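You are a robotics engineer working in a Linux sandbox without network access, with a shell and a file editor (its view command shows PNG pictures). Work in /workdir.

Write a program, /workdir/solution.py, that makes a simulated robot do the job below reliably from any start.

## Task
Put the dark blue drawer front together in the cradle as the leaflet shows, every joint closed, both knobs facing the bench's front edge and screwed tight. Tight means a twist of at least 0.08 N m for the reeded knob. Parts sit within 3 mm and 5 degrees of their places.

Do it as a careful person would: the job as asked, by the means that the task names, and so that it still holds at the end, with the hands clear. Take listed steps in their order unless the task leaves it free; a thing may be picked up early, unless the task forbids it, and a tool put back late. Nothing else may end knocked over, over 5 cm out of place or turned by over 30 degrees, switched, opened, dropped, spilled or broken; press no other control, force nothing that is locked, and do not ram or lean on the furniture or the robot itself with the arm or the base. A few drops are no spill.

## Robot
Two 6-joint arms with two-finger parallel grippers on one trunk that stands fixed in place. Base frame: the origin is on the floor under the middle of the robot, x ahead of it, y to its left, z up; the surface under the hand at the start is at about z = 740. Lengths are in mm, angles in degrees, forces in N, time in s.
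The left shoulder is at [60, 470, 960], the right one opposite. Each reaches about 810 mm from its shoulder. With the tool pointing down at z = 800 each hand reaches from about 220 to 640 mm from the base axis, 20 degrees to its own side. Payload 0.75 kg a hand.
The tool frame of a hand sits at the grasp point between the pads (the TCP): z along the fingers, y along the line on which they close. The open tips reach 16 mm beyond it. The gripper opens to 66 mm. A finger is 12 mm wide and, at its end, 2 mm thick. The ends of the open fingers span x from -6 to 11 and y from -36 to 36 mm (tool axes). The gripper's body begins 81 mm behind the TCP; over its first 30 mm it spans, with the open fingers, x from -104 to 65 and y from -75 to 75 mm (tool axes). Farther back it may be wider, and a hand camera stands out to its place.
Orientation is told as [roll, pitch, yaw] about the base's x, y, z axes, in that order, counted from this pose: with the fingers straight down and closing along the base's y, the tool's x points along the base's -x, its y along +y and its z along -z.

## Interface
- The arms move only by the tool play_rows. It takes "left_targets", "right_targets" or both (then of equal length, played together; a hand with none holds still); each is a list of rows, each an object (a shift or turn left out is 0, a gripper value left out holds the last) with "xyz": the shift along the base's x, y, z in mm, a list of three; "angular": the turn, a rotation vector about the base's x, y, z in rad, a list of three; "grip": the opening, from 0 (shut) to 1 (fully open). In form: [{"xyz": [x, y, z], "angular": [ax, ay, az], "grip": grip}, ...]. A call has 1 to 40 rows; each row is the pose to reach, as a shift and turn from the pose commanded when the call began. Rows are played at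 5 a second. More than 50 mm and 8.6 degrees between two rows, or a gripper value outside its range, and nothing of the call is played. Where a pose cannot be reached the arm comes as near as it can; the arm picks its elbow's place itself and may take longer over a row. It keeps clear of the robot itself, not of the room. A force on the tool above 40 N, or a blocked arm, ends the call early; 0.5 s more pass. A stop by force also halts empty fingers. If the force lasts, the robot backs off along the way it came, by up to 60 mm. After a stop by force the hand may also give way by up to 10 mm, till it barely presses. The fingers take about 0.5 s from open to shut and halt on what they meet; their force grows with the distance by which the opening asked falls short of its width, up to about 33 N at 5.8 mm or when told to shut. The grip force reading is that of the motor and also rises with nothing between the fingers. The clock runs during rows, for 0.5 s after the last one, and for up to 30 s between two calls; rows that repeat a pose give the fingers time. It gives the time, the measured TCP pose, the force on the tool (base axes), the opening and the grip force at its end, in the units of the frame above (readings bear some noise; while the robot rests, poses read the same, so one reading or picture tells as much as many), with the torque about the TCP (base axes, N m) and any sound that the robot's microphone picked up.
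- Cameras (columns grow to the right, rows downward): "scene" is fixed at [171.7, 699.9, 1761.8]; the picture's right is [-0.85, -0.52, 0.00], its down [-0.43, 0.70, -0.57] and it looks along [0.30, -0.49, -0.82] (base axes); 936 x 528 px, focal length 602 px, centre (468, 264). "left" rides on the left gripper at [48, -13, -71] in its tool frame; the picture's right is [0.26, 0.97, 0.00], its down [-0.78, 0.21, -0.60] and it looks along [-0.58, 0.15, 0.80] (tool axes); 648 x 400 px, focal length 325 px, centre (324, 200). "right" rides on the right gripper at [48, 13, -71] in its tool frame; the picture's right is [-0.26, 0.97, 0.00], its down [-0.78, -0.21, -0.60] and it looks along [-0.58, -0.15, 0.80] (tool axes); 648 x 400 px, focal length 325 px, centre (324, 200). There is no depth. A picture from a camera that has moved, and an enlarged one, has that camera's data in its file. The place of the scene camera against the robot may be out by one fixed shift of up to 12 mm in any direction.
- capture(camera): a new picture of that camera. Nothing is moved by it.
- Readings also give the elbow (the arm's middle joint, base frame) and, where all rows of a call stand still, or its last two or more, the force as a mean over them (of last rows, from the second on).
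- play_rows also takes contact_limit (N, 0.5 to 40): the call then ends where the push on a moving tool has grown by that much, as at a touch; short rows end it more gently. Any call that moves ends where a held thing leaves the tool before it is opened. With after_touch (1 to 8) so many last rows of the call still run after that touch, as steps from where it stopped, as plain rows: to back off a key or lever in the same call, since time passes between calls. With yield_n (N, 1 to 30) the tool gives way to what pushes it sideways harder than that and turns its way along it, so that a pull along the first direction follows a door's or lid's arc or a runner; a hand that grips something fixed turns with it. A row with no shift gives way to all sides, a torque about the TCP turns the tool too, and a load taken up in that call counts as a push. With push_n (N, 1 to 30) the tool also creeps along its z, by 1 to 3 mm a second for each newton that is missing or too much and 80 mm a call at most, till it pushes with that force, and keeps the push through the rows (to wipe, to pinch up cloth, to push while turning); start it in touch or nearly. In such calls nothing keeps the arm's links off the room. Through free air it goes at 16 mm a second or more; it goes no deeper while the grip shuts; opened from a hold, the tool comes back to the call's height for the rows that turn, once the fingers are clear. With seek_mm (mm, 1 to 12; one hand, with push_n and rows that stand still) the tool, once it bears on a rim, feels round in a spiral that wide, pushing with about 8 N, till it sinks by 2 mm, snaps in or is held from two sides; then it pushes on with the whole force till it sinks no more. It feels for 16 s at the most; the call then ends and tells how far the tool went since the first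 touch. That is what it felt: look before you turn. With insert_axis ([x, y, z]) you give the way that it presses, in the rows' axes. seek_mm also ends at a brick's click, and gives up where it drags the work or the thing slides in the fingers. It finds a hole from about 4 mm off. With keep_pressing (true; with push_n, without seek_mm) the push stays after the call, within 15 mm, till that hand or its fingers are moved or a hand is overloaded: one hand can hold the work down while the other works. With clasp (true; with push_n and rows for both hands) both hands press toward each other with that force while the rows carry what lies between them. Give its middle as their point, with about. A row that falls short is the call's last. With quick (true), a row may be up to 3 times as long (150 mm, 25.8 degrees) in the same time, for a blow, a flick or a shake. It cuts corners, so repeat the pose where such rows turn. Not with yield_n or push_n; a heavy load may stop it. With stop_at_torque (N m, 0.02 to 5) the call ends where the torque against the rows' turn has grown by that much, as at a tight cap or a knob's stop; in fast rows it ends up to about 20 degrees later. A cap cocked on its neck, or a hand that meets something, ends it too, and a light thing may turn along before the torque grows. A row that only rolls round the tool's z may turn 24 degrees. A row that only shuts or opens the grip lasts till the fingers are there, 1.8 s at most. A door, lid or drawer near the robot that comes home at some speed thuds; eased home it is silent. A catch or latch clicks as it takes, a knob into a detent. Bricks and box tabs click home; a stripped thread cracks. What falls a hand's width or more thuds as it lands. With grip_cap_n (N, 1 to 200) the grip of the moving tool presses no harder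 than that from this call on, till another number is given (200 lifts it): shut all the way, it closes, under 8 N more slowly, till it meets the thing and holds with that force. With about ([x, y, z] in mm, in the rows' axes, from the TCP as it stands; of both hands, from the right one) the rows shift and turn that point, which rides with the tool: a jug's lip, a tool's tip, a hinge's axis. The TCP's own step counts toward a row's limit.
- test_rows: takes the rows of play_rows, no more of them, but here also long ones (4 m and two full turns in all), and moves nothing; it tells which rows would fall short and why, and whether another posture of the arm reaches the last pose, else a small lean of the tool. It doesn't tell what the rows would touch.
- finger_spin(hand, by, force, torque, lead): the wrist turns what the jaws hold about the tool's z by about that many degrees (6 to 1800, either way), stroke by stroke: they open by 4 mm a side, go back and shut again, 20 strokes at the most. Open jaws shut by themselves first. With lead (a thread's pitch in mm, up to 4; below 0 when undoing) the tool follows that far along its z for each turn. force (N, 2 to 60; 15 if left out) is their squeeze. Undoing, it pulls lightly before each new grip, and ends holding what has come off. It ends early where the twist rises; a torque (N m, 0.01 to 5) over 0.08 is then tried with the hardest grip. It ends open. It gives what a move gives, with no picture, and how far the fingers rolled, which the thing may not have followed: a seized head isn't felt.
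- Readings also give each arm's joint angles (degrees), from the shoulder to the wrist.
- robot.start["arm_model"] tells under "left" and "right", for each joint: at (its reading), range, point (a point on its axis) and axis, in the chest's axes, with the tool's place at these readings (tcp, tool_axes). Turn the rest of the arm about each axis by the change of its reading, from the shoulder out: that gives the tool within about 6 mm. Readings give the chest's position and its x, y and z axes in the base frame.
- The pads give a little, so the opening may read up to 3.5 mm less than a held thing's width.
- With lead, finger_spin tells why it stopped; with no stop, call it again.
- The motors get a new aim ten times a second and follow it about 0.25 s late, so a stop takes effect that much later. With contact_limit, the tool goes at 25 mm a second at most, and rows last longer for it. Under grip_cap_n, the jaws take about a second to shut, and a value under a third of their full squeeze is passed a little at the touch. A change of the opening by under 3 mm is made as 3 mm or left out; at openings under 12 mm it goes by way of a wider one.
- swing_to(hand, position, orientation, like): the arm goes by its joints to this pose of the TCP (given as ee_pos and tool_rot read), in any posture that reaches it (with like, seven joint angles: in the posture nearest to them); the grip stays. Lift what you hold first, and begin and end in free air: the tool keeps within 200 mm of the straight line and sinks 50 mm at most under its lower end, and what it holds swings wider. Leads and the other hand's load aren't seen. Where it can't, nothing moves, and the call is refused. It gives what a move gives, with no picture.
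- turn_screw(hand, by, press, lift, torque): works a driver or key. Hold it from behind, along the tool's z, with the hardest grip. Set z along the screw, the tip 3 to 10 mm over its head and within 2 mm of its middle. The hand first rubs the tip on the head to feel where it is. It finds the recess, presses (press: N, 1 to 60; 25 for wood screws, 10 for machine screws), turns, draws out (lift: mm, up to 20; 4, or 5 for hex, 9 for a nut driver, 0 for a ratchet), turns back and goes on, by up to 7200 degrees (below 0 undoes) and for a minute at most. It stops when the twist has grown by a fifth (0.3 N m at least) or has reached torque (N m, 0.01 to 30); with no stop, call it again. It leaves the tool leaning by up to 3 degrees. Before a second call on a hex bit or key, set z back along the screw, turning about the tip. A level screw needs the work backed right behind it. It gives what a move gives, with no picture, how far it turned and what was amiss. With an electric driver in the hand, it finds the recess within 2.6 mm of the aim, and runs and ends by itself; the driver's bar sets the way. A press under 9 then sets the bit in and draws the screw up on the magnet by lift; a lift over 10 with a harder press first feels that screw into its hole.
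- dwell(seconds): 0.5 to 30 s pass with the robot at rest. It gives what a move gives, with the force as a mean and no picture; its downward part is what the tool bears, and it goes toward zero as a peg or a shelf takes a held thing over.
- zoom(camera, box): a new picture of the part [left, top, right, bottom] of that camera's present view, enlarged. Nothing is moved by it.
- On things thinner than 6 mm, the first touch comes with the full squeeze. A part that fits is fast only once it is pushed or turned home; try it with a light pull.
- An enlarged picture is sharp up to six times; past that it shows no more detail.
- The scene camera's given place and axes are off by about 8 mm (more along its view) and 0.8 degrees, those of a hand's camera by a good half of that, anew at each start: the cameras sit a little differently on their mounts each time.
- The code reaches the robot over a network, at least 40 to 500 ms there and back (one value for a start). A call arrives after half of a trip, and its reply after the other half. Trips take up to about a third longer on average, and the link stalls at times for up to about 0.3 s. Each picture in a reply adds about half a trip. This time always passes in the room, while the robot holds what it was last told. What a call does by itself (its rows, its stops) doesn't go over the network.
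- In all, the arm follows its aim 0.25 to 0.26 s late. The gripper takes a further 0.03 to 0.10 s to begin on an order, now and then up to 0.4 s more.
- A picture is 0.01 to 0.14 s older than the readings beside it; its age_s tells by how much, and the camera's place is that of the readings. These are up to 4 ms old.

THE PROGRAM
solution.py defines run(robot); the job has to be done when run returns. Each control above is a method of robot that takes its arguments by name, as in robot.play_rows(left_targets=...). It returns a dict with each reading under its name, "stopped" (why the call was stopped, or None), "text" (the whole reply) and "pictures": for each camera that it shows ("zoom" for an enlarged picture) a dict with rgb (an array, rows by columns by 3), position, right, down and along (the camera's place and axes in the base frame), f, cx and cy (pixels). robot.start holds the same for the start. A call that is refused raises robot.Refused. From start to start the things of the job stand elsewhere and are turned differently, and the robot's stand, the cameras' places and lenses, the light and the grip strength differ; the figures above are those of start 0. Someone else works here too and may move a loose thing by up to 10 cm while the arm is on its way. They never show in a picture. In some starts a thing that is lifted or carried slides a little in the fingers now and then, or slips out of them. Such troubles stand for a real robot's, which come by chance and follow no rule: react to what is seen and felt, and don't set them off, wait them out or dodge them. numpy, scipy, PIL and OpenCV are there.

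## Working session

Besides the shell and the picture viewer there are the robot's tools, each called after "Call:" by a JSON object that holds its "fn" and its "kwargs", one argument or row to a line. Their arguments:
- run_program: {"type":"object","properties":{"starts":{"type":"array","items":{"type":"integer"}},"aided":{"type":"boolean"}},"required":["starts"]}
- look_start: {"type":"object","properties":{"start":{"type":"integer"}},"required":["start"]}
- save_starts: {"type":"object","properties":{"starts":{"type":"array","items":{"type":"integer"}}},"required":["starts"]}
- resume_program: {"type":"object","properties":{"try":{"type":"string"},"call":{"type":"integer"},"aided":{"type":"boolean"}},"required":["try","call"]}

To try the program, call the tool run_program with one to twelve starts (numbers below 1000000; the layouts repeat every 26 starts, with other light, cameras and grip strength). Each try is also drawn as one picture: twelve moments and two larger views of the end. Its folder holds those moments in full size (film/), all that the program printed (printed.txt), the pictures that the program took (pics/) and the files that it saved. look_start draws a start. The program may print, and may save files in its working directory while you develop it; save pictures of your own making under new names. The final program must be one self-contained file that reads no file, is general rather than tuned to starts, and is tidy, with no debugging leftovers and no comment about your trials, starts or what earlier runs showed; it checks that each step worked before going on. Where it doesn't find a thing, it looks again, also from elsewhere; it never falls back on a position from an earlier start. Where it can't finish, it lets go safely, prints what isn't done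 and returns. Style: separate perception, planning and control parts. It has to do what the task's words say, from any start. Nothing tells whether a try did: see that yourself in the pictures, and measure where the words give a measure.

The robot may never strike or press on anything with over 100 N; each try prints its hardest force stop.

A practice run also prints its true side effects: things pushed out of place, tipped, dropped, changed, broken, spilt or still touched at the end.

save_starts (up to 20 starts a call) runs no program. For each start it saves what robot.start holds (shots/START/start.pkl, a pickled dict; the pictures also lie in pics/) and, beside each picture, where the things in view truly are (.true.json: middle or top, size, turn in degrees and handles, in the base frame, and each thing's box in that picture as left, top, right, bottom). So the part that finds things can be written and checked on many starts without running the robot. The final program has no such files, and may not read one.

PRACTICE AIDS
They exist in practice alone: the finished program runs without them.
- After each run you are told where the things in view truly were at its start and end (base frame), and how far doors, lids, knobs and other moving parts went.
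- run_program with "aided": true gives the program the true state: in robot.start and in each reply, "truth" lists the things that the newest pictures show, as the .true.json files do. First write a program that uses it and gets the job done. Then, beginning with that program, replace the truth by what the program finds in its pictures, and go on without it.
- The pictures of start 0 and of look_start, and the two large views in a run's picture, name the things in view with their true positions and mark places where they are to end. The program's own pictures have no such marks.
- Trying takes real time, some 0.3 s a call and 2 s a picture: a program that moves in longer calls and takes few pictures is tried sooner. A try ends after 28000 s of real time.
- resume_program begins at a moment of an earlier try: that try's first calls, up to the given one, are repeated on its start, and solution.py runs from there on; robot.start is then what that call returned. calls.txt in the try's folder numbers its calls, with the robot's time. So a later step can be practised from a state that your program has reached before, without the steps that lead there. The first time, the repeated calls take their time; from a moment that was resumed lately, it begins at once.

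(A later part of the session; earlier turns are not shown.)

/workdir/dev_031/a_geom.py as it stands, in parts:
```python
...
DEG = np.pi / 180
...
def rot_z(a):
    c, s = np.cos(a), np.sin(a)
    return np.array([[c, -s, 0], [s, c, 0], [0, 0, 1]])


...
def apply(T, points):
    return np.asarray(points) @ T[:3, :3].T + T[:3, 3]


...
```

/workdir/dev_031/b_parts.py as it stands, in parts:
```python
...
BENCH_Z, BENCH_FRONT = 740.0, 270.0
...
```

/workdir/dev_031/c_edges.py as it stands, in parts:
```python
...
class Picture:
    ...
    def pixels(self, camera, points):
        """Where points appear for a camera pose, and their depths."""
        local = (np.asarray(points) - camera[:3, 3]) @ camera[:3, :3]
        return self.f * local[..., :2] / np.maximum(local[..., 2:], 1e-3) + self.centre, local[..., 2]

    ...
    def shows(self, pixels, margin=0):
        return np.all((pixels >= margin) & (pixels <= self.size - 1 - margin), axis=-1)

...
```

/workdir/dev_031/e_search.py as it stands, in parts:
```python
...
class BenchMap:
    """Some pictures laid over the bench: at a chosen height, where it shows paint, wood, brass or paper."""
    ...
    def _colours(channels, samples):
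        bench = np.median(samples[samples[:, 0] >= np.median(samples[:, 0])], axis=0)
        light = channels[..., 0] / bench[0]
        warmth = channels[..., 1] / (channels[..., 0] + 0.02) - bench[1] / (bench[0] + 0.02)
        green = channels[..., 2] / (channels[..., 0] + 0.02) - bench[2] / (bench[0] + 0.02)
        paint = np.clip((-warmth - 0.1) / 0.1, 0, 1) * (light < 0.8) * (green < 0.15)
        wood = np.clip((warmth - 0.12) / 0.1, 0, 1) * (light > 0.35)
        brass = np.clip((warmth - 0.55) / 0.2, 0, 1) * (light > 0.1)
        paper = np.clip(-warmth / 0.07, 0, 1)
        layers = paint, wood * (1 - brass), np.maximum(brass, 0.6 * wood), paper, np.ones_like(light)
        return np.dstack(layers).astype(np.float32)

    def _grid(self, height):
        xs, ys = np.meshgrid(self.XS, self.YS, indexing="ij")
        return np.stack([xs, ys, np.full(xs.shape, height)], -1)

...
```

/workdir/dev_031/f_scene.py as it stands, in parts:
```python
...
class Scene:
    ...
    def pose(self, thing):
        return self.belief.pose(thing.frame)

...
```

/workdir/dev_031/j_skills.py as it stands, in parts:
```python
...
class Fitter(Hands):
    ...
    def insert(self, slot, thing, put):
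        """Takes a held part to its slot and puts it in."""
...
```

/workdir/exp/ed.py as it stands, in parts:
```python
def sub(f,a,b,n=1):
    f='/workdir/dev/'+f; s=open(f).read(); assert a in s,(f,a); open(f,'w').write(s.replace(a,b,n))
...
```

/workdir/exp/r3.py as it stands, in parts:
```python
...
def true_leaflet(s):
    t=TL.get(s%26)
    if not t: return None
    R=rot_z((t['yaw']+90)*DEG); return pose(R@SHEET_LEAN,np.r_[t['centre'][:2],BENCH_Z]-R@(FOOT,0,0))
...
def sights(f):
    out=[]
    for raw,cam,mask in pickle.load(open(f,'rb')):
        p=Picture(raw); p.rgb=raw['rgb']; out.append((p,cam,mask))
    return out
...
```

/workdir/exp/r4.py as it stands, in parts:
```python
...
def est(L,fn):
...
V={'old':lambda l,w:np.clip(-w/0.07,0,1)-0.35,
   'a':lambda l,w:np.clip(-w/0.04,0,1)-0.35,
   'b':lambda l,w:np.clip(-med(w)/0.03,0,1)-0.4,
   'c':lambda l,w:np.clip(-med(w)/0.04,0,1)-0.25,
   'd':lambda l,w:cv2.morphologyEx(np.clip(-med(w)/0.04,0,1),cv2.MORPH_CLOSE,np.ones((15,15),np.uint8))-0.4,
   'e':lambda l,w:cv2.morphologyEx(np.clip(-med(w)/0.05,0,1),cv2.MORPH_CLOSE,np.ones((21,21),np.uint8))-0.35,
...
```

View /tmp/a124.png

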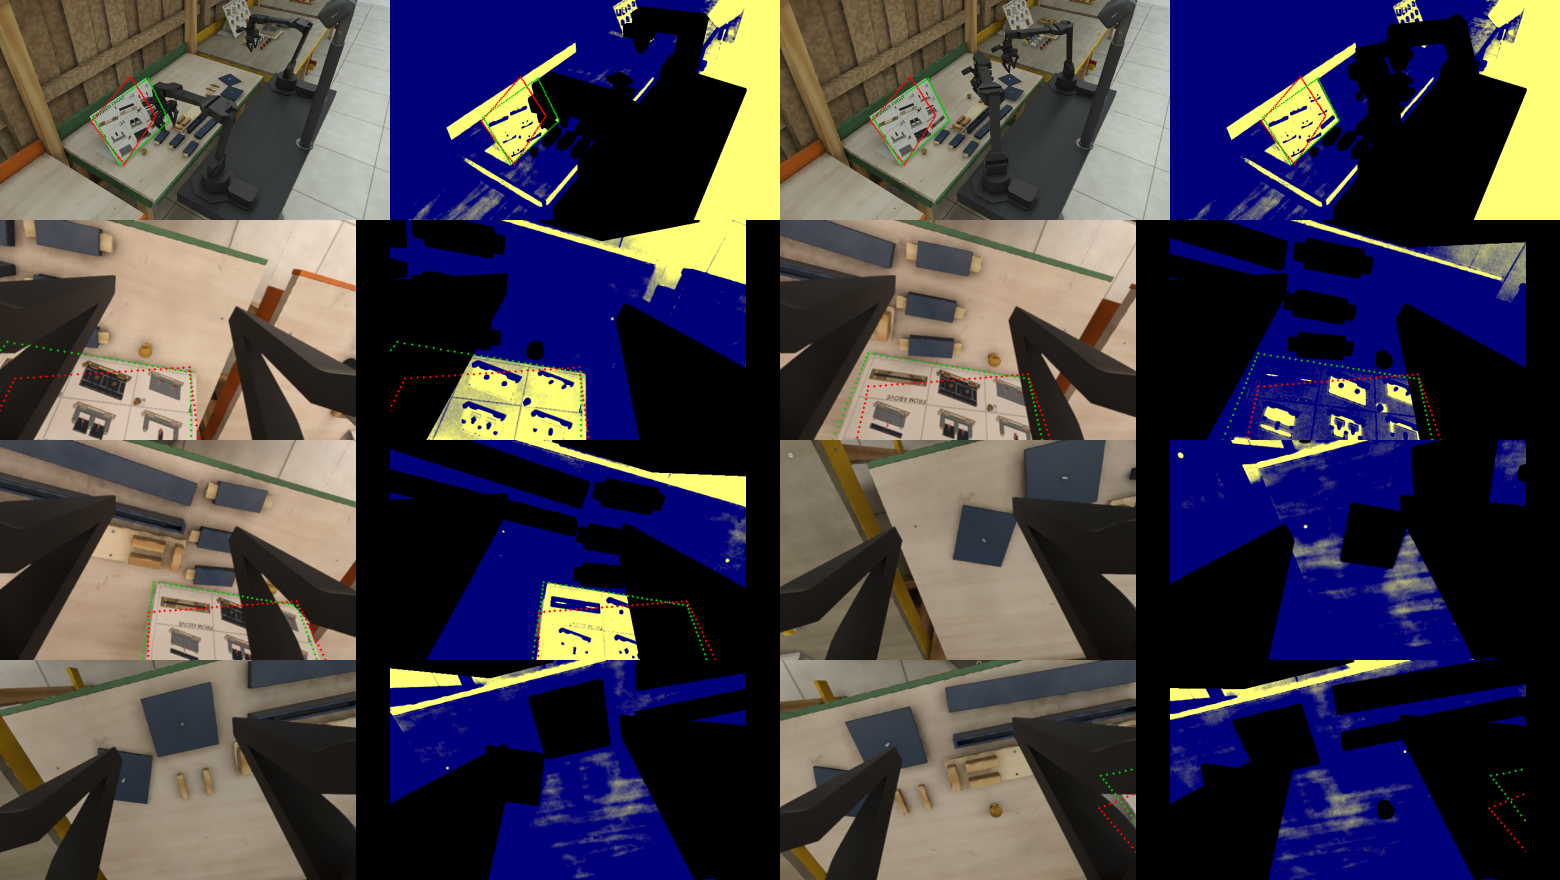

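View /tmp/a148.png

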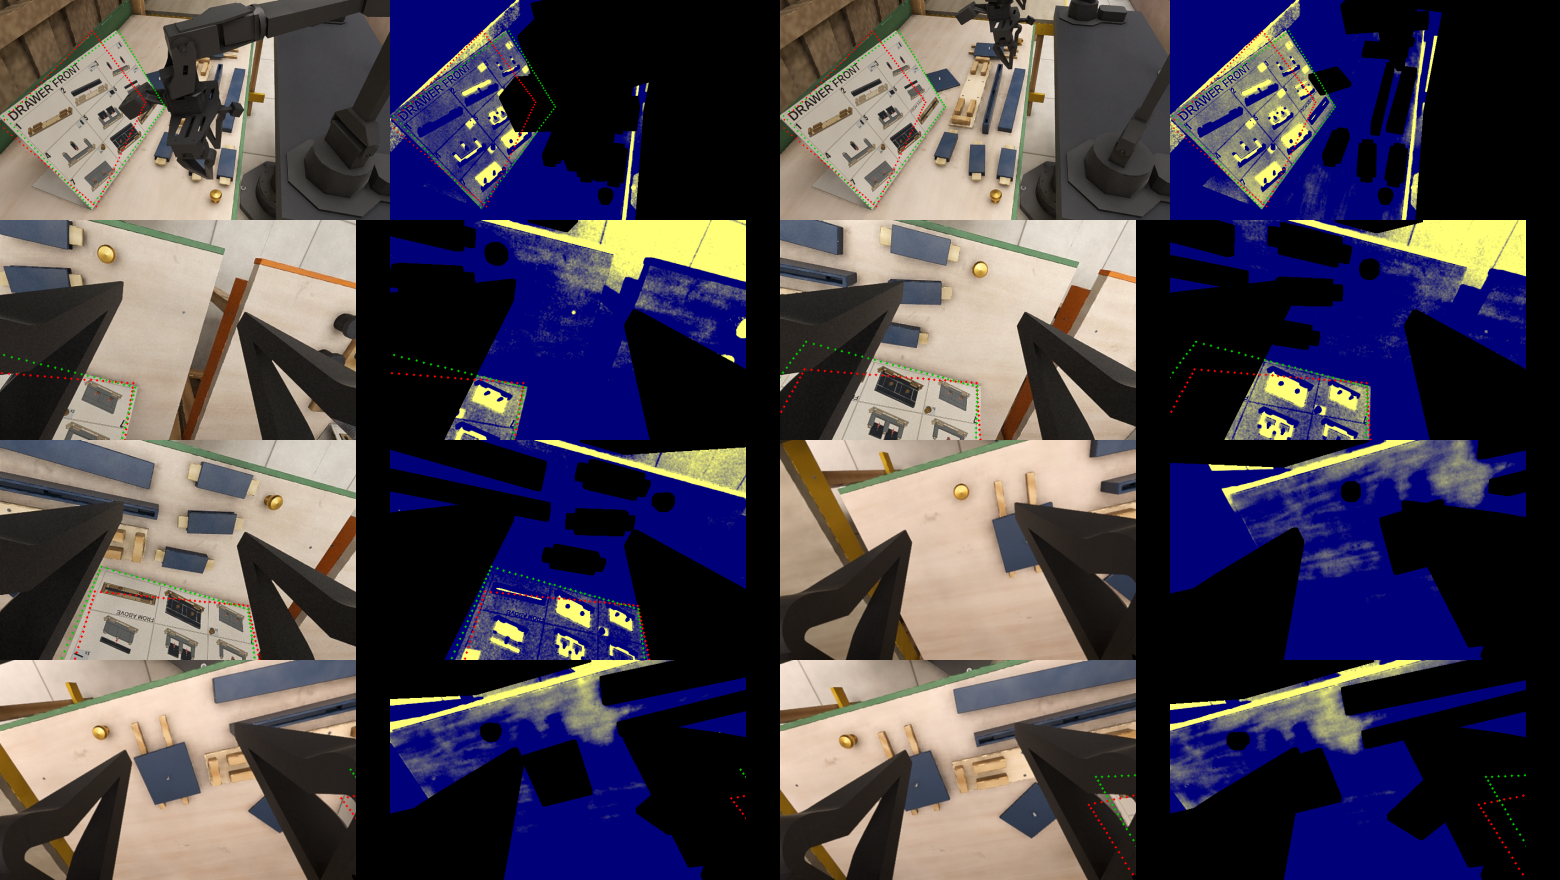

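```bash
cd /workdir && cat > exp/r6.py <<'EOF'
import sys; sys.path.insert(0,'/workdir/exp')
from r4 import *
def layers2(sg,mode):
    out=[]; B=BenchMap([]); grid=B._grid(BENCH_Z)[15::6,::6]
    if mode=='front': grid=B._grid(BENCH_Z)[15:90:4,::4]
    for picture,camera,hidden in sg:
        free=1-cv2.dilate(hidden,np.ones((7,7),np.uint8))
        px,depth=picture.pixels(camera,grid); px=px[picture.shows(px)&(depth>0)].astype(int); px=px[free[px[:,1],px[:,0]]>0]
        if len(px)>5:
            ch=picture.channels; samples=ch[px[:,1],px[:,0]]; bright=samples[samples[:,0]>=np.median(samples[:,0])]; bench=np.median(bright,axis=0)
            ref=bench[1]/(bench[0]+0.02)
            if mode=='q75': ref=np.percentile(bright[:,1]/(bright[:,0]+0.02),75)
            out.append((picture,camera,ch[...,0]/bench[0],ch[...,1]/(ch[...,0]+0.02)-ref,free))
    return out
if __name__=='__main__':
    R=collections.defaultdict(list); c=np.array([(0,-210,0),(0,210,0)])
    for f in sorted(glob.glob('/tmp/sights/*.pkl')):
        s=int(f.split('start')[1][:-4]); sg=sights(f)
        for mode in ('front','q75'):
          L=layers2(sg,mode)
          for k in ('old','a'):
            (x,y,t),sc=est(L,V[k]); R[k,mode].append((s,apply(pose(rot_z(t*DEG),(x,y,740)),c)[:,:2].ravel(),sc))
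    for k,rows in R.items():
        E=[]
        for s,p,sc in rows:
            T=true_leaflet(s); ref=apply(T,c)[:,:2].ravel() if T is not None else np.median([q for kk in R for s2,q,_ in R[kk] if s2%26==s%26],axis=0)
            E.append(p-ref)
        E=np.array(E); m=np.abs(E).max(1); o=np.argsort(-m)[:5]
        print(k,'mean',E.mean(0).round(),'sd',E.std(0).round(),'worst',[(rows[i][0],int(m[i])) for i in o],'least score %.2f'%min(r[2] for r in rows))
EOF
time python3 exp/r6.py; sed -n 1,260p dev/f_scene.py
```

```text
('old', 'front') mean [4. 1. 1. 2.] sd [11.  6.  6.  6.] worst [(148, 76), (85, 20), (114, 17), (143, 17), (146, 15)] least score 0.41
('a', 'front') mean [ 1.  3. -0.  3.] sd [7. 6. 6. 6.] worst [(85, 22), (114, 17), (89, 17), (62, 15), (54, 15)] least score 0.71
('old', 'q75') mean [1. 3. 1. 3.] sd [6. 6. 6. 6.] worst [(85, 22), (53, 18), (114, 17), (89, 17), (124, 16)] least score 1.12
('a', 'q75') mean [ 1.  2. -0.  3.] sd [7. 7. 7. 7.] worst [(85, 22), (53, 18), (114, 17), (89, 17), (143, 16)] least score 1.17


# ======================================================================================
# Perception: the scene as it is known
# ======================================================================================


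class Thing:
    """A thing of the job. It lies loose, is held by a hand, or is placed in the cradle."""

    def __init__(self, name, family, kind):
        self.name, self.family, self.kind, self.frame = name, family, kind, Frame(name)
        self.holder, self.grasp, self.placed = None, None, False
        self.grooves, self.identified = {}, family in ("cradle", "knob")


class Scene:
    """The things, the arms' true postures and the cameras' true places."""

    NUMBERS = {"rail": 2, "panel": 2, "upright": 3, "cradle": 1, "knob": 2}
    SCENE_CAMERA = spread(0.8, (10, 10, 16))
    PROOF = {"rail": 0.65, "panel": 0.65, "upright": 0.65, "cradle": 0.65, "knob": 0.52}

    def __init__(self, start):
        self.belief, self.things, self.fallen = Belief(), [], set()
        self.names, self.balances = itertools.count(), {}
        self.tools, self.opening, self.q = {}, {}, {}
        for hand in SIDE:
            self.belief.put(hand, np.zeros(13), ToolFrame.ERRORS)
            self.belief.put(hand + " play", np.zeros(6), ToolFrame.PLAY)
            self.belief.put(hand + " camera", nominal_mount(hand), spread(0.4, (2.8, 2.8, 4.5)))
            self.tools[hand] = ToolFrame(hand, hand + " play", joint_angles(hand, tool_reading(start, hand)), 0)
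        self.belief.put("scene camera", camera_reading(start["pictures"]["scene"]), self.SCENE_CAMERA)

    def read(self, q, opening):
        """Takes in the arms' readings."""
        self.opening = dict(opening)
        for hand, tool in self.tools.items():
            travel = np.abs(q[hand] - tool.q)
            if travel.max() > 0.2 * DEG:
                self.belief.fade(tool.play, np.exp(-travel / (8 * DEG) - travel.max()), ToolFrame.PLAY)
                self.belief.loosen(hand, 0.02 * np.sqrt(min(travel.max(), 1)) * ToolFrame.ERRORS)
            tool.q, tool.torques = q[hand], Posture(hand, q[hand]).weight_torques(*self.load(hand))

    @property
    def cradle(self):
        return next((thing for thing in self.things if thing.kind is CRADLE), None)

    def held(self, hand):
        return next((thing for thing in self.things if thing.holder == hand), None)

    def load(self, hand):
        thing = self.held(hand)
        return (thing.kind.mass, self.belief.values[thing.name][:3, 3]) if thing else (0.0, np.zeros(3))

    def pose(self, thing):
        return self.belief.pose(thing.frame)

    def tool(self, hand):
        return self.belief.pose(self.tools[hand])

    def camera(self, name):
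        return Frame(name + " camera", self.tools.get(name))

    def readings_for(self, hand, tool):
        """The joint readings at which the tool truly has this pose; None if it is out of reach."""
        q = joint_angles(hand, shifted(tool, -self.belief.values[hand][10:]))
        if q is None:
            return None
        return q - self.tools[hand].slack(self.belief.values, Posture(hand, q).weight_torques(*self.load(hand)))

    def loose(self, family=None):
        return [t for t in self.things if not (t.placed or t.holder) and family in (None, t.family)]

    def missing(self):
        return [family for family, number in self.NUMBERS.items()
                if sum(thing.family == family for thing in self.things) < number]

    def add(self, family, kind, T, sigma):
        thing = Thing(f"{family} {next(self.names)}", family, kind)
        self.belief.put(thing.name, T, sigma)
        self.things.append(thing)
        return thing

    def remove(self, thing):
        """Forgets a thing, and whatever sits on it."""
        for child in [t for t in self.things if t.frame.parent is thing.frame]:
            self.remove(child)
        if thing.holder or thing.placed:
            self.fallen.add(thing.family)
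        self.things.remove(thing)
        self.belief.drop(thing.name)

    def turn(self, thing, by):
        """Gives a held thing other axes, in which it looks the same."""
        self.belief.turn(thing.name, by)
        thing.grasp = thing.grasp.turned(inverse(by))

    def attach(self, thing, parent, T, sigma):
        thing.frame.parent = parent
        self.belief.put(thing.name, T, sigma)

    def hold(self, hand, thing, grasp):
        """Notes that a hand has shut on a thing, which squares it and centres it between the pads."""
        T = self.belief.relative(thing.frame, self.tools[hand])[0]
        closing, spot = T[:3, :3] @ grasp.tool[:3, 1], apply(T, grasp.tool[:3, 3])
        if thing.kind is KNOB or grasp.swivels:
            closing, spot = unit(EY - T[1, 0] * T[:3, 0]), apply(T, grasp.tool[0, 3] * EX)
        square = rotation(cross(closing, EY))
        T = pose(square @ T[:3, :3], square @ (T[:3, 3] - spot) + spot * (1, 0, 1))
        thing.holder, thing.grasp, thing.placed = hand, grasp, False
        self.attach(thing, self.tools[hand], T, spread((1.2, 1.5, 1.2), (1.5, 0.8, 1.5), T[:3, :3].T))

    def let_go(self, thing):
        """Notes that a thing now rests on the bench."""
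        thing.holder = thing.grasp = None
        self.attach(thing, None, self.pose(thing), spread(1, 1.2))

    def seat(self, thing, base, offset):
        """Notes that a thing now sits in its joint on another, though perhaps not quite home."""
        thing.holder, thing.grasp, thing.placed = None, None, True
        self.attach(thing, base.frame, offset, spread(0.6, (0.5, 0.7, 2.5)))

    def sway(self):
        """Notes that the front may have leant over in its cradle, and its parts a little in their joints."""
        def lean(things, degrees, height):
            twist, values = degrees * DEG * np.r_[EY, cross(height * EZ, EY)], self.belief.values
            self.belief.loosen_together({t.name: np.linalg.solve(twists(values[t.name]), twist) for t in things})

        for rail in [t for t in self.things if t.placed and t.frame.parent is self.cradle.frame]:
            parts = [t for t in self.things if t.frame.parent is rail.frame]
            rocking, play = (3.0, 0.25) if any(part.kind is RAIL for part in parts) else (1.2, 0.6)
            lean([rail], rocking, PLATE + 10)
            for group in [parts] + [[part] for part in parts]:
                lean(group, 0.6 * play, RAIL_HEIGHT / 2 - 5)
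            for part in parts:
                self._flatten(part, play)

    def _flatten(self, part, play):
        """Takes a part of the front to lie in the plane of the bottom rail, but for some degrees of play."""
        T = self.belief.values[part.name]
        flat = pose(rotation(cross(T[:3, 0] * T[0, 0], EX)) @ T[:3, :3], T[:3, 3] * (0, 1, 1))
        self.belief.loosen(part.name, play * spread((0, 0.3, 0.5), (0.6, 0, 0)))
        self.belief.observe(part.frame, part.frame.parent, flat, play * spread((200, 1.5, 1.5), (2.5, 200, 200)))

    # Views

    def robot_bodies(self, tools):
        bodies = []
        for hand, tool in tools.items():
            posture = Posture(hand, tool.q)
            bodies += [(Fixed(pose(None, side * self.opening[hand] / 2 * EY), tool), shape)
                       for side, shape in FINGERS.items()]
            bodies += [(tool, HAND_BODY), (Fixed(posture.fore_frame), FOREARM_BODY),
                       (Fixed(posture.upper_frame), UPPER_ARM_BODY)]
        return bodies + [(None, ROBOT_BASE), (None, BENCH_TOP)]

    def view(self, camera, raw, zoomed=False, lasting=False):
        """A view of a new picture. A lasting one stays valid when the arms have moved on."""
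        picture = Picture(raw, self.balances.get(camera) if zoomed else None)
        self.balances[camera] = picture.balance
        tools = self.tools
        if lasting:
            tools = {hand: ToolFrame(hand, tool.play, tool.q, tool.torques) for hand, tool in tools.items()}
            if camera in tools:
                tools[camera].play = f"past play {next(self.names)}"
                self.belief.put(tools[camera].play, np.zeros(6), ToolFrame.PLAY)
        return View(picture, Frame(camera + " camera", tools.get(camera)), self.robot_bodies(tools))

    def forget_views(self):
        for name in [name for name in self.belief.values if name.startswith("past play")]:
            self.belief.drop(name)

    def bodies(self):
        return [(thing.frame, thing.kind.shape) for thing in self.things]

    def fit(self, views, things, sweep=True):
        bodies = self.bodies()
        return Fit(self.belief, [view.with_bodies(bodies) for view in views], [t.frame for t in things]).run(sweep)

    def place_camera(self, hand, view):
        """Finds where a hand's camera truly sits, from the fingers that it sees."""
        fingers = [frame for frame, shape in view.bodies
                   if shape in FINGERS.values() and frame.parent is view.camera.parent]
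        name = hand + " camera"
        for scale in (1.0, 0.3):
            self.belief.put(name, self.belief.values[name], scale * spread(0.4, (2.8, 2.8, 4.5)))
            fit = Fit(self.belief, [view], fingers, 12).run()
            fit.accept()
        self.belief.loosen(name, spread(0.1, 0.3))
        return min(fit.support(finger)[0] for finger in fingers) > 0.5

    def track(self, views, watched):
        """Takes in some views; returns those of the watched things that they don't show where they should be."""
        rest = [thing for thing in self.things if thing not in watched]
        fit = self.fit(views, rest)
        found, expected = fit.total()
        if found >= 0.5 * expected:
            fit.accept()
            for thing in [thing for thing in self.loose() if thing in rest]:
                share, count = fit.support(thing.frame)
                if share < 0.25 and 20 < count < found and not self._follow(views, thing):
                    self.remove(thing)
        return [thing for thing in watched if not self._follow(views, thing)]

    def _follow(self, views, thing):
        """Finds a thing again that may have slid a little, slid by more, or been turned."""
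        before, usual = self.belief.state(), None
        best = (0.35 if thing.holder else 0.5, None)
        for start, size, handicap, enough in list(self._guesses(thing)):
            if best[0] > enough:
                break
            self.belief.values[thing.name] = before[0][thing.name] @ start
            self.belief.loosen(thing.name, self._slide_doubt(thing, size))
            fit = self.fit(views, [thing])
            found, expected = fit.counts[thing.frame]
            usual = expected if usual is None else usual
            score = found / max(expected, usual, 1) - handicap * (1 + 30 / (found + 10))
            score -= np.clip(0.003 * (fit.surprise() - 20), 0, 0.12)
            if usual <= 8:
                score = bool(thing.holder or thing.placed) - handicap
            if score > best[0]:
                fit.accept()
                best = (score, self.belief.state())
            self.belief.restore(before)
        self.belief.restore(best[1] or before)
        return bool(best[1])

    def _guesses(self, thing):
        """Where a thing may be: a move in its axes, a doubt, a handicap, and the score that makes it needless."""
        yield np.eye(4), 0.4, 0, 1
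        yield np.eye(4), 5, 0.045, 0.93
        if thing.kind is PANEL and not thing.identified and (not thing.holder or thing.grasp.swivels):
            yield pose(rot_x(np.pi / 2)), 5, 0.06, 0.91
        if thing.kind is KNOB and thing in self.loose():
            T = self.pose(thing)
            yield from ((inverse(T) @ there, 4, 0.07, 0.78) for there in tumbled(KNOB, T))
            return
        pivots = [pose(R) for R in (rot_z(np.pi / 2), np.eye(3), rot_x(np.pi / 2))]
        if thing.holder:
            pivots = [inverse(self.belief.values[thing.name])] + pivots[:thing.grasp.swivels]
        for angle, pivot in itertools.product((15, -15, 30, -30, 45, -45)[:6 if thing.holder else 2], pivots):
            yield pivot @ pose(rot_y(angle * DEG)) @ inverse(pivot), 5, 0.15, 0.6

    def _slide_doubt(self, thing, size):
        if not thing.holder:
            rolls = thing.kind is KNOB and not thing.placed
            turn, shift = ((0.2, 0.2, 2), (1, 1, 0.2)) if rolls else ((0.4, 0.4, 1), 1)
            return size * spread(turn, shift, self.pose(thing)[:3, :3].T)
        axes = self.belief.values[thing.name][:3, :3].T
        root = spread((0.3 * size, size, 0.3 * size), (size, 0.2 * size, size), axes)
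        rocks = thing.kind is KNOB
        return np.c_[root, spread(size * np.array([2 * thing.grasp.swivels, rocks, rocks]), 0)]

    # Telling parts apart

    @staticmethod
    def narrow_face(thing, side):
        """A narrow long face of a rail or upright: its normal and a grid of points across and along it."""
        normal, along = (side * EZ, 130 * EY) if thing.family == "rail" else (side * EY, 40 * EZ)
real	1m13.961s
user	1m7.560s
sys	0m5.195s
```

```bash
cd /workdir && python3 - <<'EOF'
import sys; sys.path.insert(0,'/workdir/exp')
from ed import *
sub('e_search.py','''        bench = np.median(samples[samples[:, 0] >= np.median(samples[:, 0])], axis=0)
        light = channels[..., 0] / bench[0]
        warmth = channels[..., 1] / (channels[..., 0] + 0.02) - bench[1] / (bench[0] + 0.02)
        green = channels[..., 2] / (channels[..., 0] + 0.02) - bench[2] / (bench[0] + 0.02)
''','''        """The bench's colour is that of the brighter samples. Paper is cooler, and may make up most of them."""
        def tint(values):
            return values[..., 1:] / (values[..., :1] + 0.02)

        bright = samples[samples[:, 0] >= np.median(samples[:, 0])]
        bench, tints = np.median(bright, axis=0), tint(channels)
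        light, (warmth, green) = channels[..., 0] / bench[0], np.moveaxis(tints - tint(bench), -1, 0)
''')
sub('e_search.py','''        paper = np.clip(-warmth / 0.07, 0, 1)
''','''        paper = np.clip((np.percentile(tint(bright)[:, 0], 75) - tints[..., 0]) / 0.07, 0, 1)
''')
EOF
grep -n "channels" dev/c_edges.py | head; cat exp/off.py; cat exp/x1.py; cat dev/y_debug.py | sed -n 1,190p
```

```text
20:        self.channels = cv2.GaussianBlur(cv2.transform(rgb, mix.astype(np.float32)), (0, 0), 0.7)
38:        return cv2.remap(self.channels, pixels.astype(np.float32), None, cv2.INTER_LINEAR,
import os,sys,pickle,json,time,glob
for f in sorted(glob.glob('/workdir/'+os.environ.get('DEV','dev')+'/[a-y]_*.py')): exec(compile(open(f).read(),f,'exec'))
np.set_printoptions(precision=2,suppress=True,linewidth=190)
def overlay_k(rgb,E,shift=None,k=1,gam=0.7):
    im=cv2.resize((255*(rgb/255.)**gam).astype(np.uint8),None,fx=k,fy=k,interpolation=cv2.INTER_CUBIC)
    for e in E:
        sh=np.zeros_like(e.pixels) if shift is None else shift
        if hasattr(e,'offsets'): w,t=e.misfit(sh,np.full(len(sh),1.5))
        else: t=np.ones(len(sh))
        for u,n,tt,f in zip(e.pixels+sh,e.normal,t,e.firm):
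            c=((0,255,0) if f else (0,220,255)) if tt>0.2 else (255,0,0)
            a=((u+0.5)*k-0.5); tn=np.array([n[1],-n[0]])*2*k
            cv2.line(im,tuple((16*(a-tn)).astype(int).tolist()),tuple((16*(a+tn)).astype(int).tolist()),c,1,cv2.LINE_AA,4)
    return im
def sheet(ims,cols,path='/tmp/a.png'):
    h=max(i.shape[0] for i in ims); w=max(i.shape[1] for i in ims)
    W=np.zeros((h*((len(ims)+cols-1)//cols),w*cols,3),np.uint8)
    for k,i in enumerate(ims): W[k//cols*h:k//cols*h+i.shape[0],k%cols*w:k%cols*w+i.shape[1]]=i
    cv2.imwrite(path,W[...,::-1])
def truth(s):
    th={}
    for f in glob.glob(f'/workdir/shots/{s%26}/pics/*.true.json'):
        for t in json.load(open(f))['things']: th[(t['name'],tuple(t['centre']))]=t
    return [t for t in th.values() if t['name']!='leaflet']
def compare(S,s):
    tr=truth(s); o=[]
    for t in S.things:
        T=S.pose(t); c=apply(T,(t.kind.probes.min(0)+t.kind.probes.max(0))/2)
        if t.family=='cradle': o.append('cradle %s %.1f'%(T[:2,3].round(1),np.degrees(np.arctan2(T[1,0],T[0,0])))); continue
        m=min(tr,key=lambda x:np.linalg.norm(x['centre']-c)); o.append('%s/%s%s'%(t.family[:2],m['name'].split()[-1][:2],(c-m['centre']).round(0).astype(int)))
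    return ' '.join(o)
def readq(r): return {h:joint_angles(h,tool_reading(r,h)) for h in SIDE},{h:r[h+'_grip_width'] for h in SIDE}

def load(path):
    """scene, views, extra of a stashed look or survey"""
    S,V,X=loads(open(path,'rb').read()); S.__dict__.setdefault('fallen',set()); d=os.path.dirname(path)
    calls=[int(l.split()[0]) for l in open(d+'/calls.txt') if 'capture' in l or 'zoom' in l]
    files=dict(zip(calls[::-1],sorted(glob.glob(d+'/pics/*.png'),key=lambda f:int(os.path.basename(f).split('_')[0]))[::-1]))
    for v in V:
        f=[files[v.picture.call]]
        rgb=cv2.imread(f[0])[...,::-1]; p=Picture(dict(v.picture.info,rgb=rgb),v.picture.balance); p.rgb=rgb; p.info=v.picture.info; p.call=v.picture.call; v.picture=p
    return S,V,X
"""routes of a carry from a state: where does the load go?"""
import sys; sys.path.insert(0,'/workdir/exp')
from off import *
job=upgrade(loads(open(sys.argv[1],'rb').read())); S=job.scene
slots=job.next_slots(); sp=job.space()
thing=[t for t in S.loose() if t.kind is slots[0].kind][0]
P=Planner(sp,thing,slots[0]); o=P.best_pick(); print(S.pose(thing)[:3,3],o.arm.hand,o.arm.q/DEG)
put=P.put(o.arm.hand,o.grasp)
arm=o.arm.reaching(shifted(S.pose(thing)@o.grasp.tool,45*EZ),0.2).holding(o.grasp.width,thing.kind,o.grasp.hold)
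sp2=sp.with_thing(thing).with_arms()
for k in range(int(sys.argv[2])):
    t0=time.time(); r=sp2.route(arm,put.arm.q); dt=time.time()-t0
    path=joint_path(arm.q,r,38); pts=np.array([(arm.at(q).tool@arm.hold)[:3,3] for q in path])
    print('%.1fs'%dt,len(r),len(path),'max x %.0f z %.0f'%(pts[:,0].max(),pts[:,2].max()),' '.join(str(p.round().astype(int)) for p in pts[::max(len(pts)//8,1)]))


# ---- development only ----
import glob, io, pickle, re, sys, time
np.set_printoptions(precision=1, suppress=True, linewidth=220)
G = globals()
def _registry():
    R = {}
    for k, v in G.items():
        if isinstance(v, type) and v.__module__ == G["__name__"]: R["c:" + k] = v
        elif isinstance(v, Kind): R["k:" + k] = v; R["s:" + k] = v.shape
        elif isinstance(v, Shape): R["h:" + k] = v
    for k, v in FINGERS.items(): R[f"f:{k}"] = v
    R["robot"] = G.get("ROBOT_NOW", R)
    return R
def dumps(obj):
    ids = {id(v): k for k, v in _registry().items()}
    f = io.BytesIO(); p = pickle.Pickler(f); p.persistent_id = lambda o: ids.get(id(o)); p.dump(obj); return f.getvalue()
def loads(b):
    R = _registry(); u = pickle.Unpickler(io.BytesIO(b)); u.persistent_load = R.__getitem__; return u.load()
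class Counting:
    def __init__(self, robot):
        self._r, self.start, self.Refused, self.n, self.last = robot, robot.start, robot.Refused, 0, robot.start; self.time = robot.start['time']
    def __getattr__(self, name):
        def call(**kw):
            self.n += 1; self.last = r = getattr(self._r, name)(**kw); self.time = r.get('time', self.time)
            if "truth" in r:
                tt = r["truth"]; TRUTH["raw"] = tt
                if name in ("capture", "zoom"): TRUTH["now"] = (TRUTH.get("now", []) if TRUTH.get("n") == self.n - 1 else []) + [x for x in tt if "centre" in x]; TRUTH["n"] = self.n
            if r.get("stopped") or name in ("finger_spin",) or re.search("sound|hear|crack|click|thud|out of reach", r["text"]): say("  !", name, r.get("stopped"), "|", " ".join(l for l in r["text"].split("\n") if "out of reach" in l or not re.match(r"(left|right|time|chest)", l))[:420])
            return r
        return call
def say(*a):
    r = G.get("ROBOT_NOW")
    if not r: return print(*a)
    with open("log.txt", "a") as f: print("[%d %.0f]" % (r.n, r.time), *a, file=f)
def overlay(rgb, E, gam=0.7):
    im = np.ascontiguousarray((255 * (rgb / 255.) ** gam).astype(np.uint8))
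    for e in E:
        t = e.misfit(np.zeros_like(e.pixels), np.full(len(e.pixels), 1.5))[1] if hasattr(e, "offsets") else np.ones(len(e.pixels))
        for u, n, tt, f in zip(e.pixels, e.normal, t, e.firm):
            c = ((0, 255, 0) if f else (0, 220, 255)) if tt > 0.2 else (255, 0, 0)
            tn = np.array([n[1], -n[0]]) * 2
            cv2.line(im, tuple((16 * (u - tn)).astype(int).tolist()), tuple((16 * (u + tn)).astype(int).tolist()), c, 1, cv2.LINE_AA, 4)
    return im
def wrap(cls, name):
    def deco(f):
        old = getattr(cls, name); setattr(cls, name, lambda *a, **k: f(old, *a, **k))
    return deco
@wrap(Scene, "view")
def _(old, self, camera, raw, *a, **k):
    v = old(self, camera, raw, *a, **k); v.picture.rgb = raw["rgb"]; v.picture.info = {k: x for k, x in raw.items() if k != "rgb"}
    v.picture.call = G["ROBOT_NOW"].n if "ROBOT_NOW" in G else 0
    return v
def draw(scene, views):
    ims = []
    for v in views:
        f = Fit(scene.belief, [v.with_bodies(scene.bodies())], [t.frame for t in scene.things]); f._sample()
        for e in f.edges: e.search(4, 9)
        im = overlay(v.picture.rgb, f.edges); ims.append(cv2.resize(im, None, fx=400 / im.shape[0], fy=400 / im.shape[0], interpolation=cv2.INTER_AREA))
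    return np.hstack(ims)
def stash(tag, scene, views, extra=None):
    keep = [(v.picture.rgb, v.picture.channels) for v in views]
    for v in views: v.picture.rgb = v.picture.channels = None
    open(f"{tag}.pkl", "wb").write(dumps((scene, views, extra)))
    for v, k in zip(views, keep): v.picture.rgb, v.picture.channels = k
def describe(scene):
    return " ".join("%s%s" % (t.kind.name[:2] + t.name.split()[1], scene.pose(t)[:3, 3].round().astype(int)) for t in scene.things)
SUP = []
@wrap(Scene, "fit")
def _(old, self, views, things, *a):
    f = old(self, views, things, *a); c = sum(f.counts.values(), np.zeros(2)); SUP.append("%d/%d" % tuple(c)); return f
TRUTH = {}
def errs(scene, watched):
    tr = TRUTH.get("now")
    if not tr: return ""
    def err(t):
        c = apply(scene.pose(t), (t.kind.probes.min(0) + t.kind.probes.max(0)) / 2)
        m = min(tr, key=lambda x: np.linalg.norm(np.array(x["centre"]) - c)); return c - m["centre"]
    ref = [t for t in scene.things if t.placed and t.kind is RAIL][:1]
    return "ERR " + " ".join(str(err(t) - (err(ref[0]) if ref and t is not ref[0] else 0)) for t in watched)
@wrap(Scene, "track")
def _(old, self, views, watched):
    if "ROBOT_NOW" not in G: return old(self, views, watched)
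    n = G["ROBOT_NOW"].n; stash(f"look{n:04d}", self, views, watched); before = {t: self.pose(t) for t in self.things}; held = {t: self.belief.values[t.name] for t in watched}
    SUP.clear(); r = old(self, views, watched)
    cv2.imwrite(f"look{n:04d}.jpg", draw(self, views)[..., ::-1])
    gone = [t.name for t in before if t not in self.things]
    say("    look", " ".join("%s d%.1f/%.1f" % (t.name, gap(held[t], self.belief.values[t.name])[0], gap(held[t], self.belief.values[t.name])[1] / DEG) for t in watched), " ".join(SUP), "LOST" * bool(r), "GONE %s" % gone if gone else "", errs(self, watched))
    return r
@wrap(Scene, "survey")
def _(old, self, views):
    if "ROBOT_NOW" not in G: return old(self, views)
    n = G["ROBOT_NOW"].n; stash(f"survey{n:04d}", self, views); t0 = time.process_time()
    r = old(self, views); say("survey tied", len(r), "of", len(views), describe(self), self.missing(), "%.0fs" % (time.process_time() - t0))
    return r
def checkpoint(job):
    r = G["ROBOT_NOW"]
    if "time" not in r.last: r.dwell(seconds=0.5)
    say("checkpoint"); open("state%04d_t%.2f.pkl" % (r.n, r.last["time"]), "wb").write(dumps(job))
def restore(robot):
    """The job as it was saved at the moment that this run resumes."""
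    G["ROBOT_NOW"] = r = Counting(robot)
    if robot.start["time"] > 0:
        start = os.getcwd().split("start")[-1].split("_")[0]
        f = sorted(glob.glob("/workdir/runs/*start%s*/state*_t%.2f.pkl" % (start, robot.start["time"])))[-1]
        r.n = int(f.split("state")[-1][:4]); print("resumed", f)
        return r, loads(open(f, "rb").read())
    return r, None
def gd(g): return 'w%d at%s z%s x%s'%(g.width,g.tool[:3,3].round(),g.tool[:3,2].round(1),g.tool[:3,0].round(1))
@wrap(Fitter,"pick")
def _(old,self,thing,o):
    say("PICK",thing.name,o.arm.hand,gd(o.grasp),"cost %.1f"%o.cost,"q",(o.arm.q/DEG).round(),getattr(o,'slot',None) and o.slot.title); old(self,thing,o); say("  held",gd(self.grasp_of(thing)),"width",self.scene.opening[o.arm.hand])
@wrap(Fitter,"pass_on")
def _(old,self,thing,o):
    say("PASS",thing.name,gd(o.grasp),"cost %.1f"%o.cost,o.pose[:3,3]); old(self,thing,o); say("  held",gd(self.grasp_of(thing)),"width",self.scene.opening[thing.holder])
@wrap(Fitter,"lay_down")
def _(old,self,thing,o):
    say("LAY",thing.name,o.pose[:3,3],"cost %.1f"%o.cost); old(self,thing,o)
@wrap(Fitter,"insert")
def _(old,self,slot,thing,o):
    say("INSERT",slot.title,thing.holder,"cost %.1f"%o.cost,"q",(o.arm.q/DEG).round()); return old(self,slot,thing,o)
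@wrap(Fitter,"offsets")
def _(old,self,slot,thing,*a):
    r=old(self,slot,thing,*a); K=slot.socket(self.scene.pose); T=inverse(K)@self.scene.pose(thing); B=inverse(self.scene.pose(self.scene.cradle))@K
    say("    lift %.1f..%.1f aside %.1f"%(r[0].min(),r[0].max(),np.linalg.norm(r[1],axis=1).max()),(T[:3,3]-slot.offset[:3,3]),"rot",rotation_vector(T[:3,:3]@slot.offset[:3,:3].T)/DEG,"lean %.1f"%(np.arcsin(B[0,2])/DEG),"F",np.array(self.arms.reply[thing.holder+"_ft_force"]).round() if thing.holder else ""); return r
@wrap(Fitter,"step_in")
def _(old,self,slot,thing,entry,nudge):
    say("  STEP",slot.title,entry,nudge); return old(self,slot,thing,entry,nudge)
@wrap(Fitter,"push_home")
def _(old,self,slot,thing,force):
    say("  PUSH",slot.title,force); return old(self,slot,thing,force)
@wrap(Fitter,"twist")
def _(old,self,hand,moves,sq):
    r=old(self,hand,moves,sq); say("  twist",[(o,round(a/DEG)) for o,a in moves],sq,"%.2f"%r,self.scene.opening[hand],self.arms.reply[hand+"_ee_pos"]); return r
@wrap(Fitter,"pull_tight")
def _(old,self,*a):
    r=old(self,*a); say("TIGHT",r); return r
@wrap(Fitter,"reseat")
def _(old,self,slot):
    say("RESEAT",slot.title); return old(self,slot)
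@wrap(Fitter,"tighten")
def _(old,self,slot,rail):
    say("TIGHTEN",slot.title); return old(self,slot,rail)
@wrap(Fitter,"steady")
def _(old,self,o,rail,cams):
    say("STEADY",o.arm.hand,gd(o.grasp),"cost %.1f"%o.cost); old(self,o,rail,cams); S=self.scene; h=o.arm.hand
    say("  steady miss",(S.tool(h)-rail.nominal(S.pose(S.cradle))@o.grasp.tool)[:3,3],"F",self.arms.reply[h+"_ft_force"])
@wrap(Job,"inspect")
def _(old,self):
    r=old(self); c=self.scene.pose(self.scene.cradle)
    say("INSPECT",[s.title for s in r[0]],[s.title for s in r[1]],"%.1f"%r[2]," ".join(str((inverse(c)@self.scene.pose(s.thing))[:3,3]-s.nominal(np.eye(4))[:3,3]) for s in self.slots if s.thing))
    say("  TRUE",sorted({(x["name"].split()[-1][:2],*map(int,x["centre"])) for x in TRUTH.get("now",[]) if x["name"]!="leaflet"})); return r
@wrap(Job,"advance")
def _(old,self):
    if self.scene.things: checkpoint(self)
    return old(self)
@wrap(Job,"recover")
def _(old,self,trouble):
    import traceback
    say("SETBACK",repr(trouble)[:110],[f.name for f in traceback.extract_tb(trouble.__traceback__) if f.name not in ("<lambda>","_")][2:]); return old(self,trouble)
@wrap(Fitter,"centre_on")
def _(old,self,hand,slot):
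    r=old(self,hand,slot); S=self.scene; say("  knob lift %.1f at"%r,apply(inverse(slot.nominal(S.pose(S.cradle))),S.pose(slot.thing)[:3,3]),"true",sorted({(x["name"].split()[-1][:2],*map(int,x["centre"])) for x in TRUTH.get("now",[]) if x["name"].split()[-1] in ("panel","knob","rail")}),"F other",self.arms.reply[other(hand)+"_ft_force"]); return r
@wrap(Hands,"settle")
def _(old,self,hand,tool,points,tol,*a,**k):
    ms=[]; g=self.glide
    def gl(h,t): ms.append((self.scene.tool(hand)-tool)[:3,3]); g(h,t)
    self.glide=gl
    try: old(self,hand,tool,points,tol,*a,**k)
    finally: del self.glide
    if len(ms)>2: say("    settle",*ms,(self.scene.tool(hand)-tool)[:3,3],"F",np.array(self.arms.reply[hand+"_ft_force"]).round())
def upgrade(job):
    """Brings a job that was saved by older code up to date."""
    if not hasattr(job,"top"):
        new=assembly()
        for a,b in zip(sum(job.steps,[]),sum(new,[])): b.thing,b.fast=a.thing,getattr(a,"fast",bool(a.thing))
        job.steps=new; job.slots=[s for st in new[1:] for s in st]; job.top=new[-2][0]; job.faults=[]; job.moved=set(); job.steadying=None
        for t in job.scene.things:
            if t.grasp: t.grasp.planned=True
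    for k,v in dict(failures=0,reseatings=0,straightenings=0,stale=False).items(): job.__dict__.setdefault(k,v)
    job.scene.__dict__.setdefault("fallen",set())
    job.room.__dict__.setdefault("margins",2)
    if not hasattr(job,"room"):
        job.room=Room(job.middle); job.leaflet=None
        if job.back is not None: job.room.back=job.back
    return job
```

```bash
cd /workdir && grep -h "PASS" runs/030_start*/log.txt | head -50; ls runs/030_start124 | head -80
```

```text
[147 221] PASS upright 46 w20 at[ -0.  -5. -34.] z[0.  0.3 0.9] x[ 0.   0.9 -0.3] cost 0.5 [452.4   2.6 881.1]
[320 476] PASS panel 77 w8 at[ 0.  5. 47.] z[ 0.  -0.3 -0.9] x[ 0.  -0.9  0.3] cost 0.5 [357.   80.2 916.2]
[325 492] PASS panel 77 w8 at[ 0.  5. 47.] z[ 0.  -0.3 -0.9] x[ 0.  -0.9  0.3] cost 0.5 [354.7  -7.1 910.3]
[328 497] PASS panel 77 w8 at[ 0.  5. 47.] z[ 0.  -0.3 -0.9] x[ 0.  -0.9  0.3] cost 0.4 [338.1 -91.8 884. ]
[413 619] PASS rail 36 w20 at[  0.  -4. -12.] z[0.  0.3 1. ] x[ 0.   1.  -0.3] cost 0.3 [348.9 -42.1 900. ]
[416 627] PASS rail 36 w20 at[  0.  -4. -12.] z[0.  0.3 1. ] x[ 0.   1.  -0.3] cost 0.3 [389.2  79.  926. ]
[668 1063] PASS knob 120 w30 at[-30.  -3.   0.] z[ 0.9  0.3 -0. ] x[ 0.3 -0.9  0. ] cost 1.0 [335.6 -29.8 897. ]
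[162 202] PASS upright 34 w20 at[ -0.  -4. -34.] z[0. 0. 1.] x[0. 1. 0.] cost 0.3 [412.4  52.1 887.6]
[367 472] PASS rail 7 w20 at[  0.  -1. -14.] z[ 0.  -0.5  0.9] x[0.  0.9 0.5] cost 0.9 [344.3 -93.  901.6]
[132 235] PASS upright 44 w20 at[ -0.   2. -36.] z[0.  0.3 0.9] x[ 0.  -0.9  0.3] cost 0.5 [426.9 -31.7 867.4]
[137 256] PASS upright 44 w20 at[ -0.  -5. -34.] z[0.  0.3 0.9] x[ 0.   0.9 -0.3] cost 0.5 [452.4   2.6 881.1]
[353 630] PASS rail 32 w20 at[  0.  -4. -12.] z[0.  0.3 1. ] x[ 0.   1.  -0.3] cost 0.2 [344.9  37.6 880.4]
[127 188] PASS upright 45 w20 at[ 0. -6. 31.] z[ 0.   0.6 -0.8] x[0.  0.8 0.6] cost 0.7 [459.3  27.4 865.4]
[338 490] PASS rail 10 w20 at[  0.  -4. -12.] z[0.  0.3 1. ] x[ 0.   1.  -0.3] cost 0.3 [379.8 -16.8 915.5]
[171 187] PASS upright 51 w20 at[ -0.  -4. -34.] z[0. 0. 1.] x[0. 1. 0.] cost 0.3 [422.9 -29.6 871. ]
[367 444] PASS rail 19 w20 at[  0.   4. -12.] z[ 0.  -0.3  1. ] x[ 0.  -1.  -0.3] cost 0.3 [356.   -4.3 894.4]
[138 174] PASS upright 25 w20 at[ -0.   4. -34.] z[0. 0. 1.] x[ 0. -1.  0.] cost 0.4 [340.3 -84.9 914.8]
[346 439] PASS rail 12 w20 at[  0.   1. -14.] z[0.  0.5 0.9] x[ 0.  -0.9  0.5] cost 1.1 [372.8  42.9 951.1]
[102 143] PASS upright 58 w20 at[ 0.  2. 36.] z[ 0.   0.3 -0.9] x[ 0.  -0.9 -0.3] cost 0.4 [375.1  23.4 873. ]
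[299 416] PASS rail 64 w20 at[  0.  -4. -12.] z[0.  0.3 1. ] x[ 0.   1.  -0.3] cost 0.4 [335.5 -16.3 916.8]
[267 408] PASS panel 18 w8 at[ 0.  5. 47.] z[ 0.  -0.3 -0.9] x[ 0.  -0.9  0.3] cost 0.4 [335.1 -78.5 873.8]
[335 529] PASS rail 50 w20 at[  0.  -4. -12.] z[0.  0.3 1. ] x[ 0.   1.  -0.3] cost 0.3 [378.9 -79.9 945.1]
[113 160] PASS upright 54 w20 at[ 0. -5. 34.] z[ 0.   0.3 -0.9] x[0.  0.9 0.3] cost 0.4 [345.4  54.2 871.4]
[265 386] PASS panel 23 w8 at[ 0.  5. 47.] z[ 0.  -0.3 -0.9] x[ 0.  -0.9  0.3] cost 0.5 [ 390.  -107.9  884.5]
[332 487] PASS rail 12 w20 at[  0.  -4. -12.] z[0.  0.3 1. ] x[ 0.   1.  -0.3] cost 0.3 [378.9 -79.9 945.1]
[175 273] PASS upright 29 w20 at[ -0.  -4. -34.] z[0. 0. 1.] x[0. 1. 0.] cost 0.4 [358.2 -30.9 862. ]
[180 290] PASS upright 29 w20 at[ -0.  -5. -34.] z[0.  0.3 0.9] x[ 0.   0.9 -0.3] cost 0.4 [347.4  12.9 876.7]
[553 870] PASS rail 47 w20 at[  0.  27. -14.] z[ 0.  -0.5  0.9] x[0.  0.9 0.5] cost 1.6 [377.  -82.4 912.1]
[270 273] PASS upright 47 w20 at[ -0.  -4. -34.] z[0. 0. 1.] x[0. 1. 0.] cost 0.4 [402.2  13.2 903.4]
[458 544] PASS rail 8 w20 at[  0. -32. -12.] z[0.  0.3 1. ] x[ 0.   1.  -0.3] cost 0.9 [397.7 -10.1 927. ]
[127 192] PASS upright 73 w20 at[ 0. -5. 34.] z[ 0.   0.3 -0.9] x[0.  0.9 0.3] cost 0.7 [357.7 -52.3 870.2]
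[131 206] PASS upright 73 w20 at[ 0. -6. 31.] z[ 0.   0.6 -0.8] x[0.  0.8 0.6] cost 0.7 [408.3 -27.5 885.3]
[262 386] PASS panel 23 w8 at[ 0.  5. 47.] z[ 0.  -0.3 -0.9] x[ 0.  -0.9  0.3] cost 1.1 [401.8  42.9 891. ]
[343 482] PASS rail 8 w20 at[  0.   1. -14.] z[0.  0.5 0.9] x[ 0.  -0.9  0.5] cost 0.9 [452.3  66.5 881.1]
calls.txt
film
film.png
log.txt
look0013.jpg
look0013.pkl
look0015.jpg
look0015.pkl
look0018.jpg
look0018.pkl
look0020.jpg
look0020.pkl
look0025.jpg
look0025.pkl
look0027.jpg
look0027.pkl
look0031.jpg
look0031.pkl
look0036.jpg
look0036.pkl
look0043.jpg
look0043.pkl
look0049.jpg
look0049.pkl
look0052.jpg
look0052.pkl
look0055.jpg
look0055.pkl
look0061.jpg
look0061.pkl
look0065.jpg
look0065.pkl
look0067.jpg
look0067.pkl
look0072.jpg
look0072.pkl
look0074.jpg
look0074.pkl
look0076.jpg
look0076.pkl
look0081.jpg
look0081.pkl
look0084.jpg
look0084.pkl
look0086.jpg
look0086.pkl
look0090.jpg
look0090.pkl
look0092.jpg
look0092.pkl
look0096.jpg
look0096.pkl
look0099.jpg
look0099.pkl
look0104.jpg
look0104.pkl
look0109.jpg
look0109.pkl
look0113.jpg
look0113.pkl
look0118.jpg
look0118.pkl
look0125.jpg
look0125.pkl
look0132.jpg
look0132.pkl
look0139.jpg
look0139.pkl
look0146.jpg
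look0146.pkl
look0152.jpg
look0152.pkl
look0156.jpg
look0156.pkl
look0159.jpg
look0159.pkl
look0164.jpg
look0164.pkl
look0167.jpg
look0167.pkl
```

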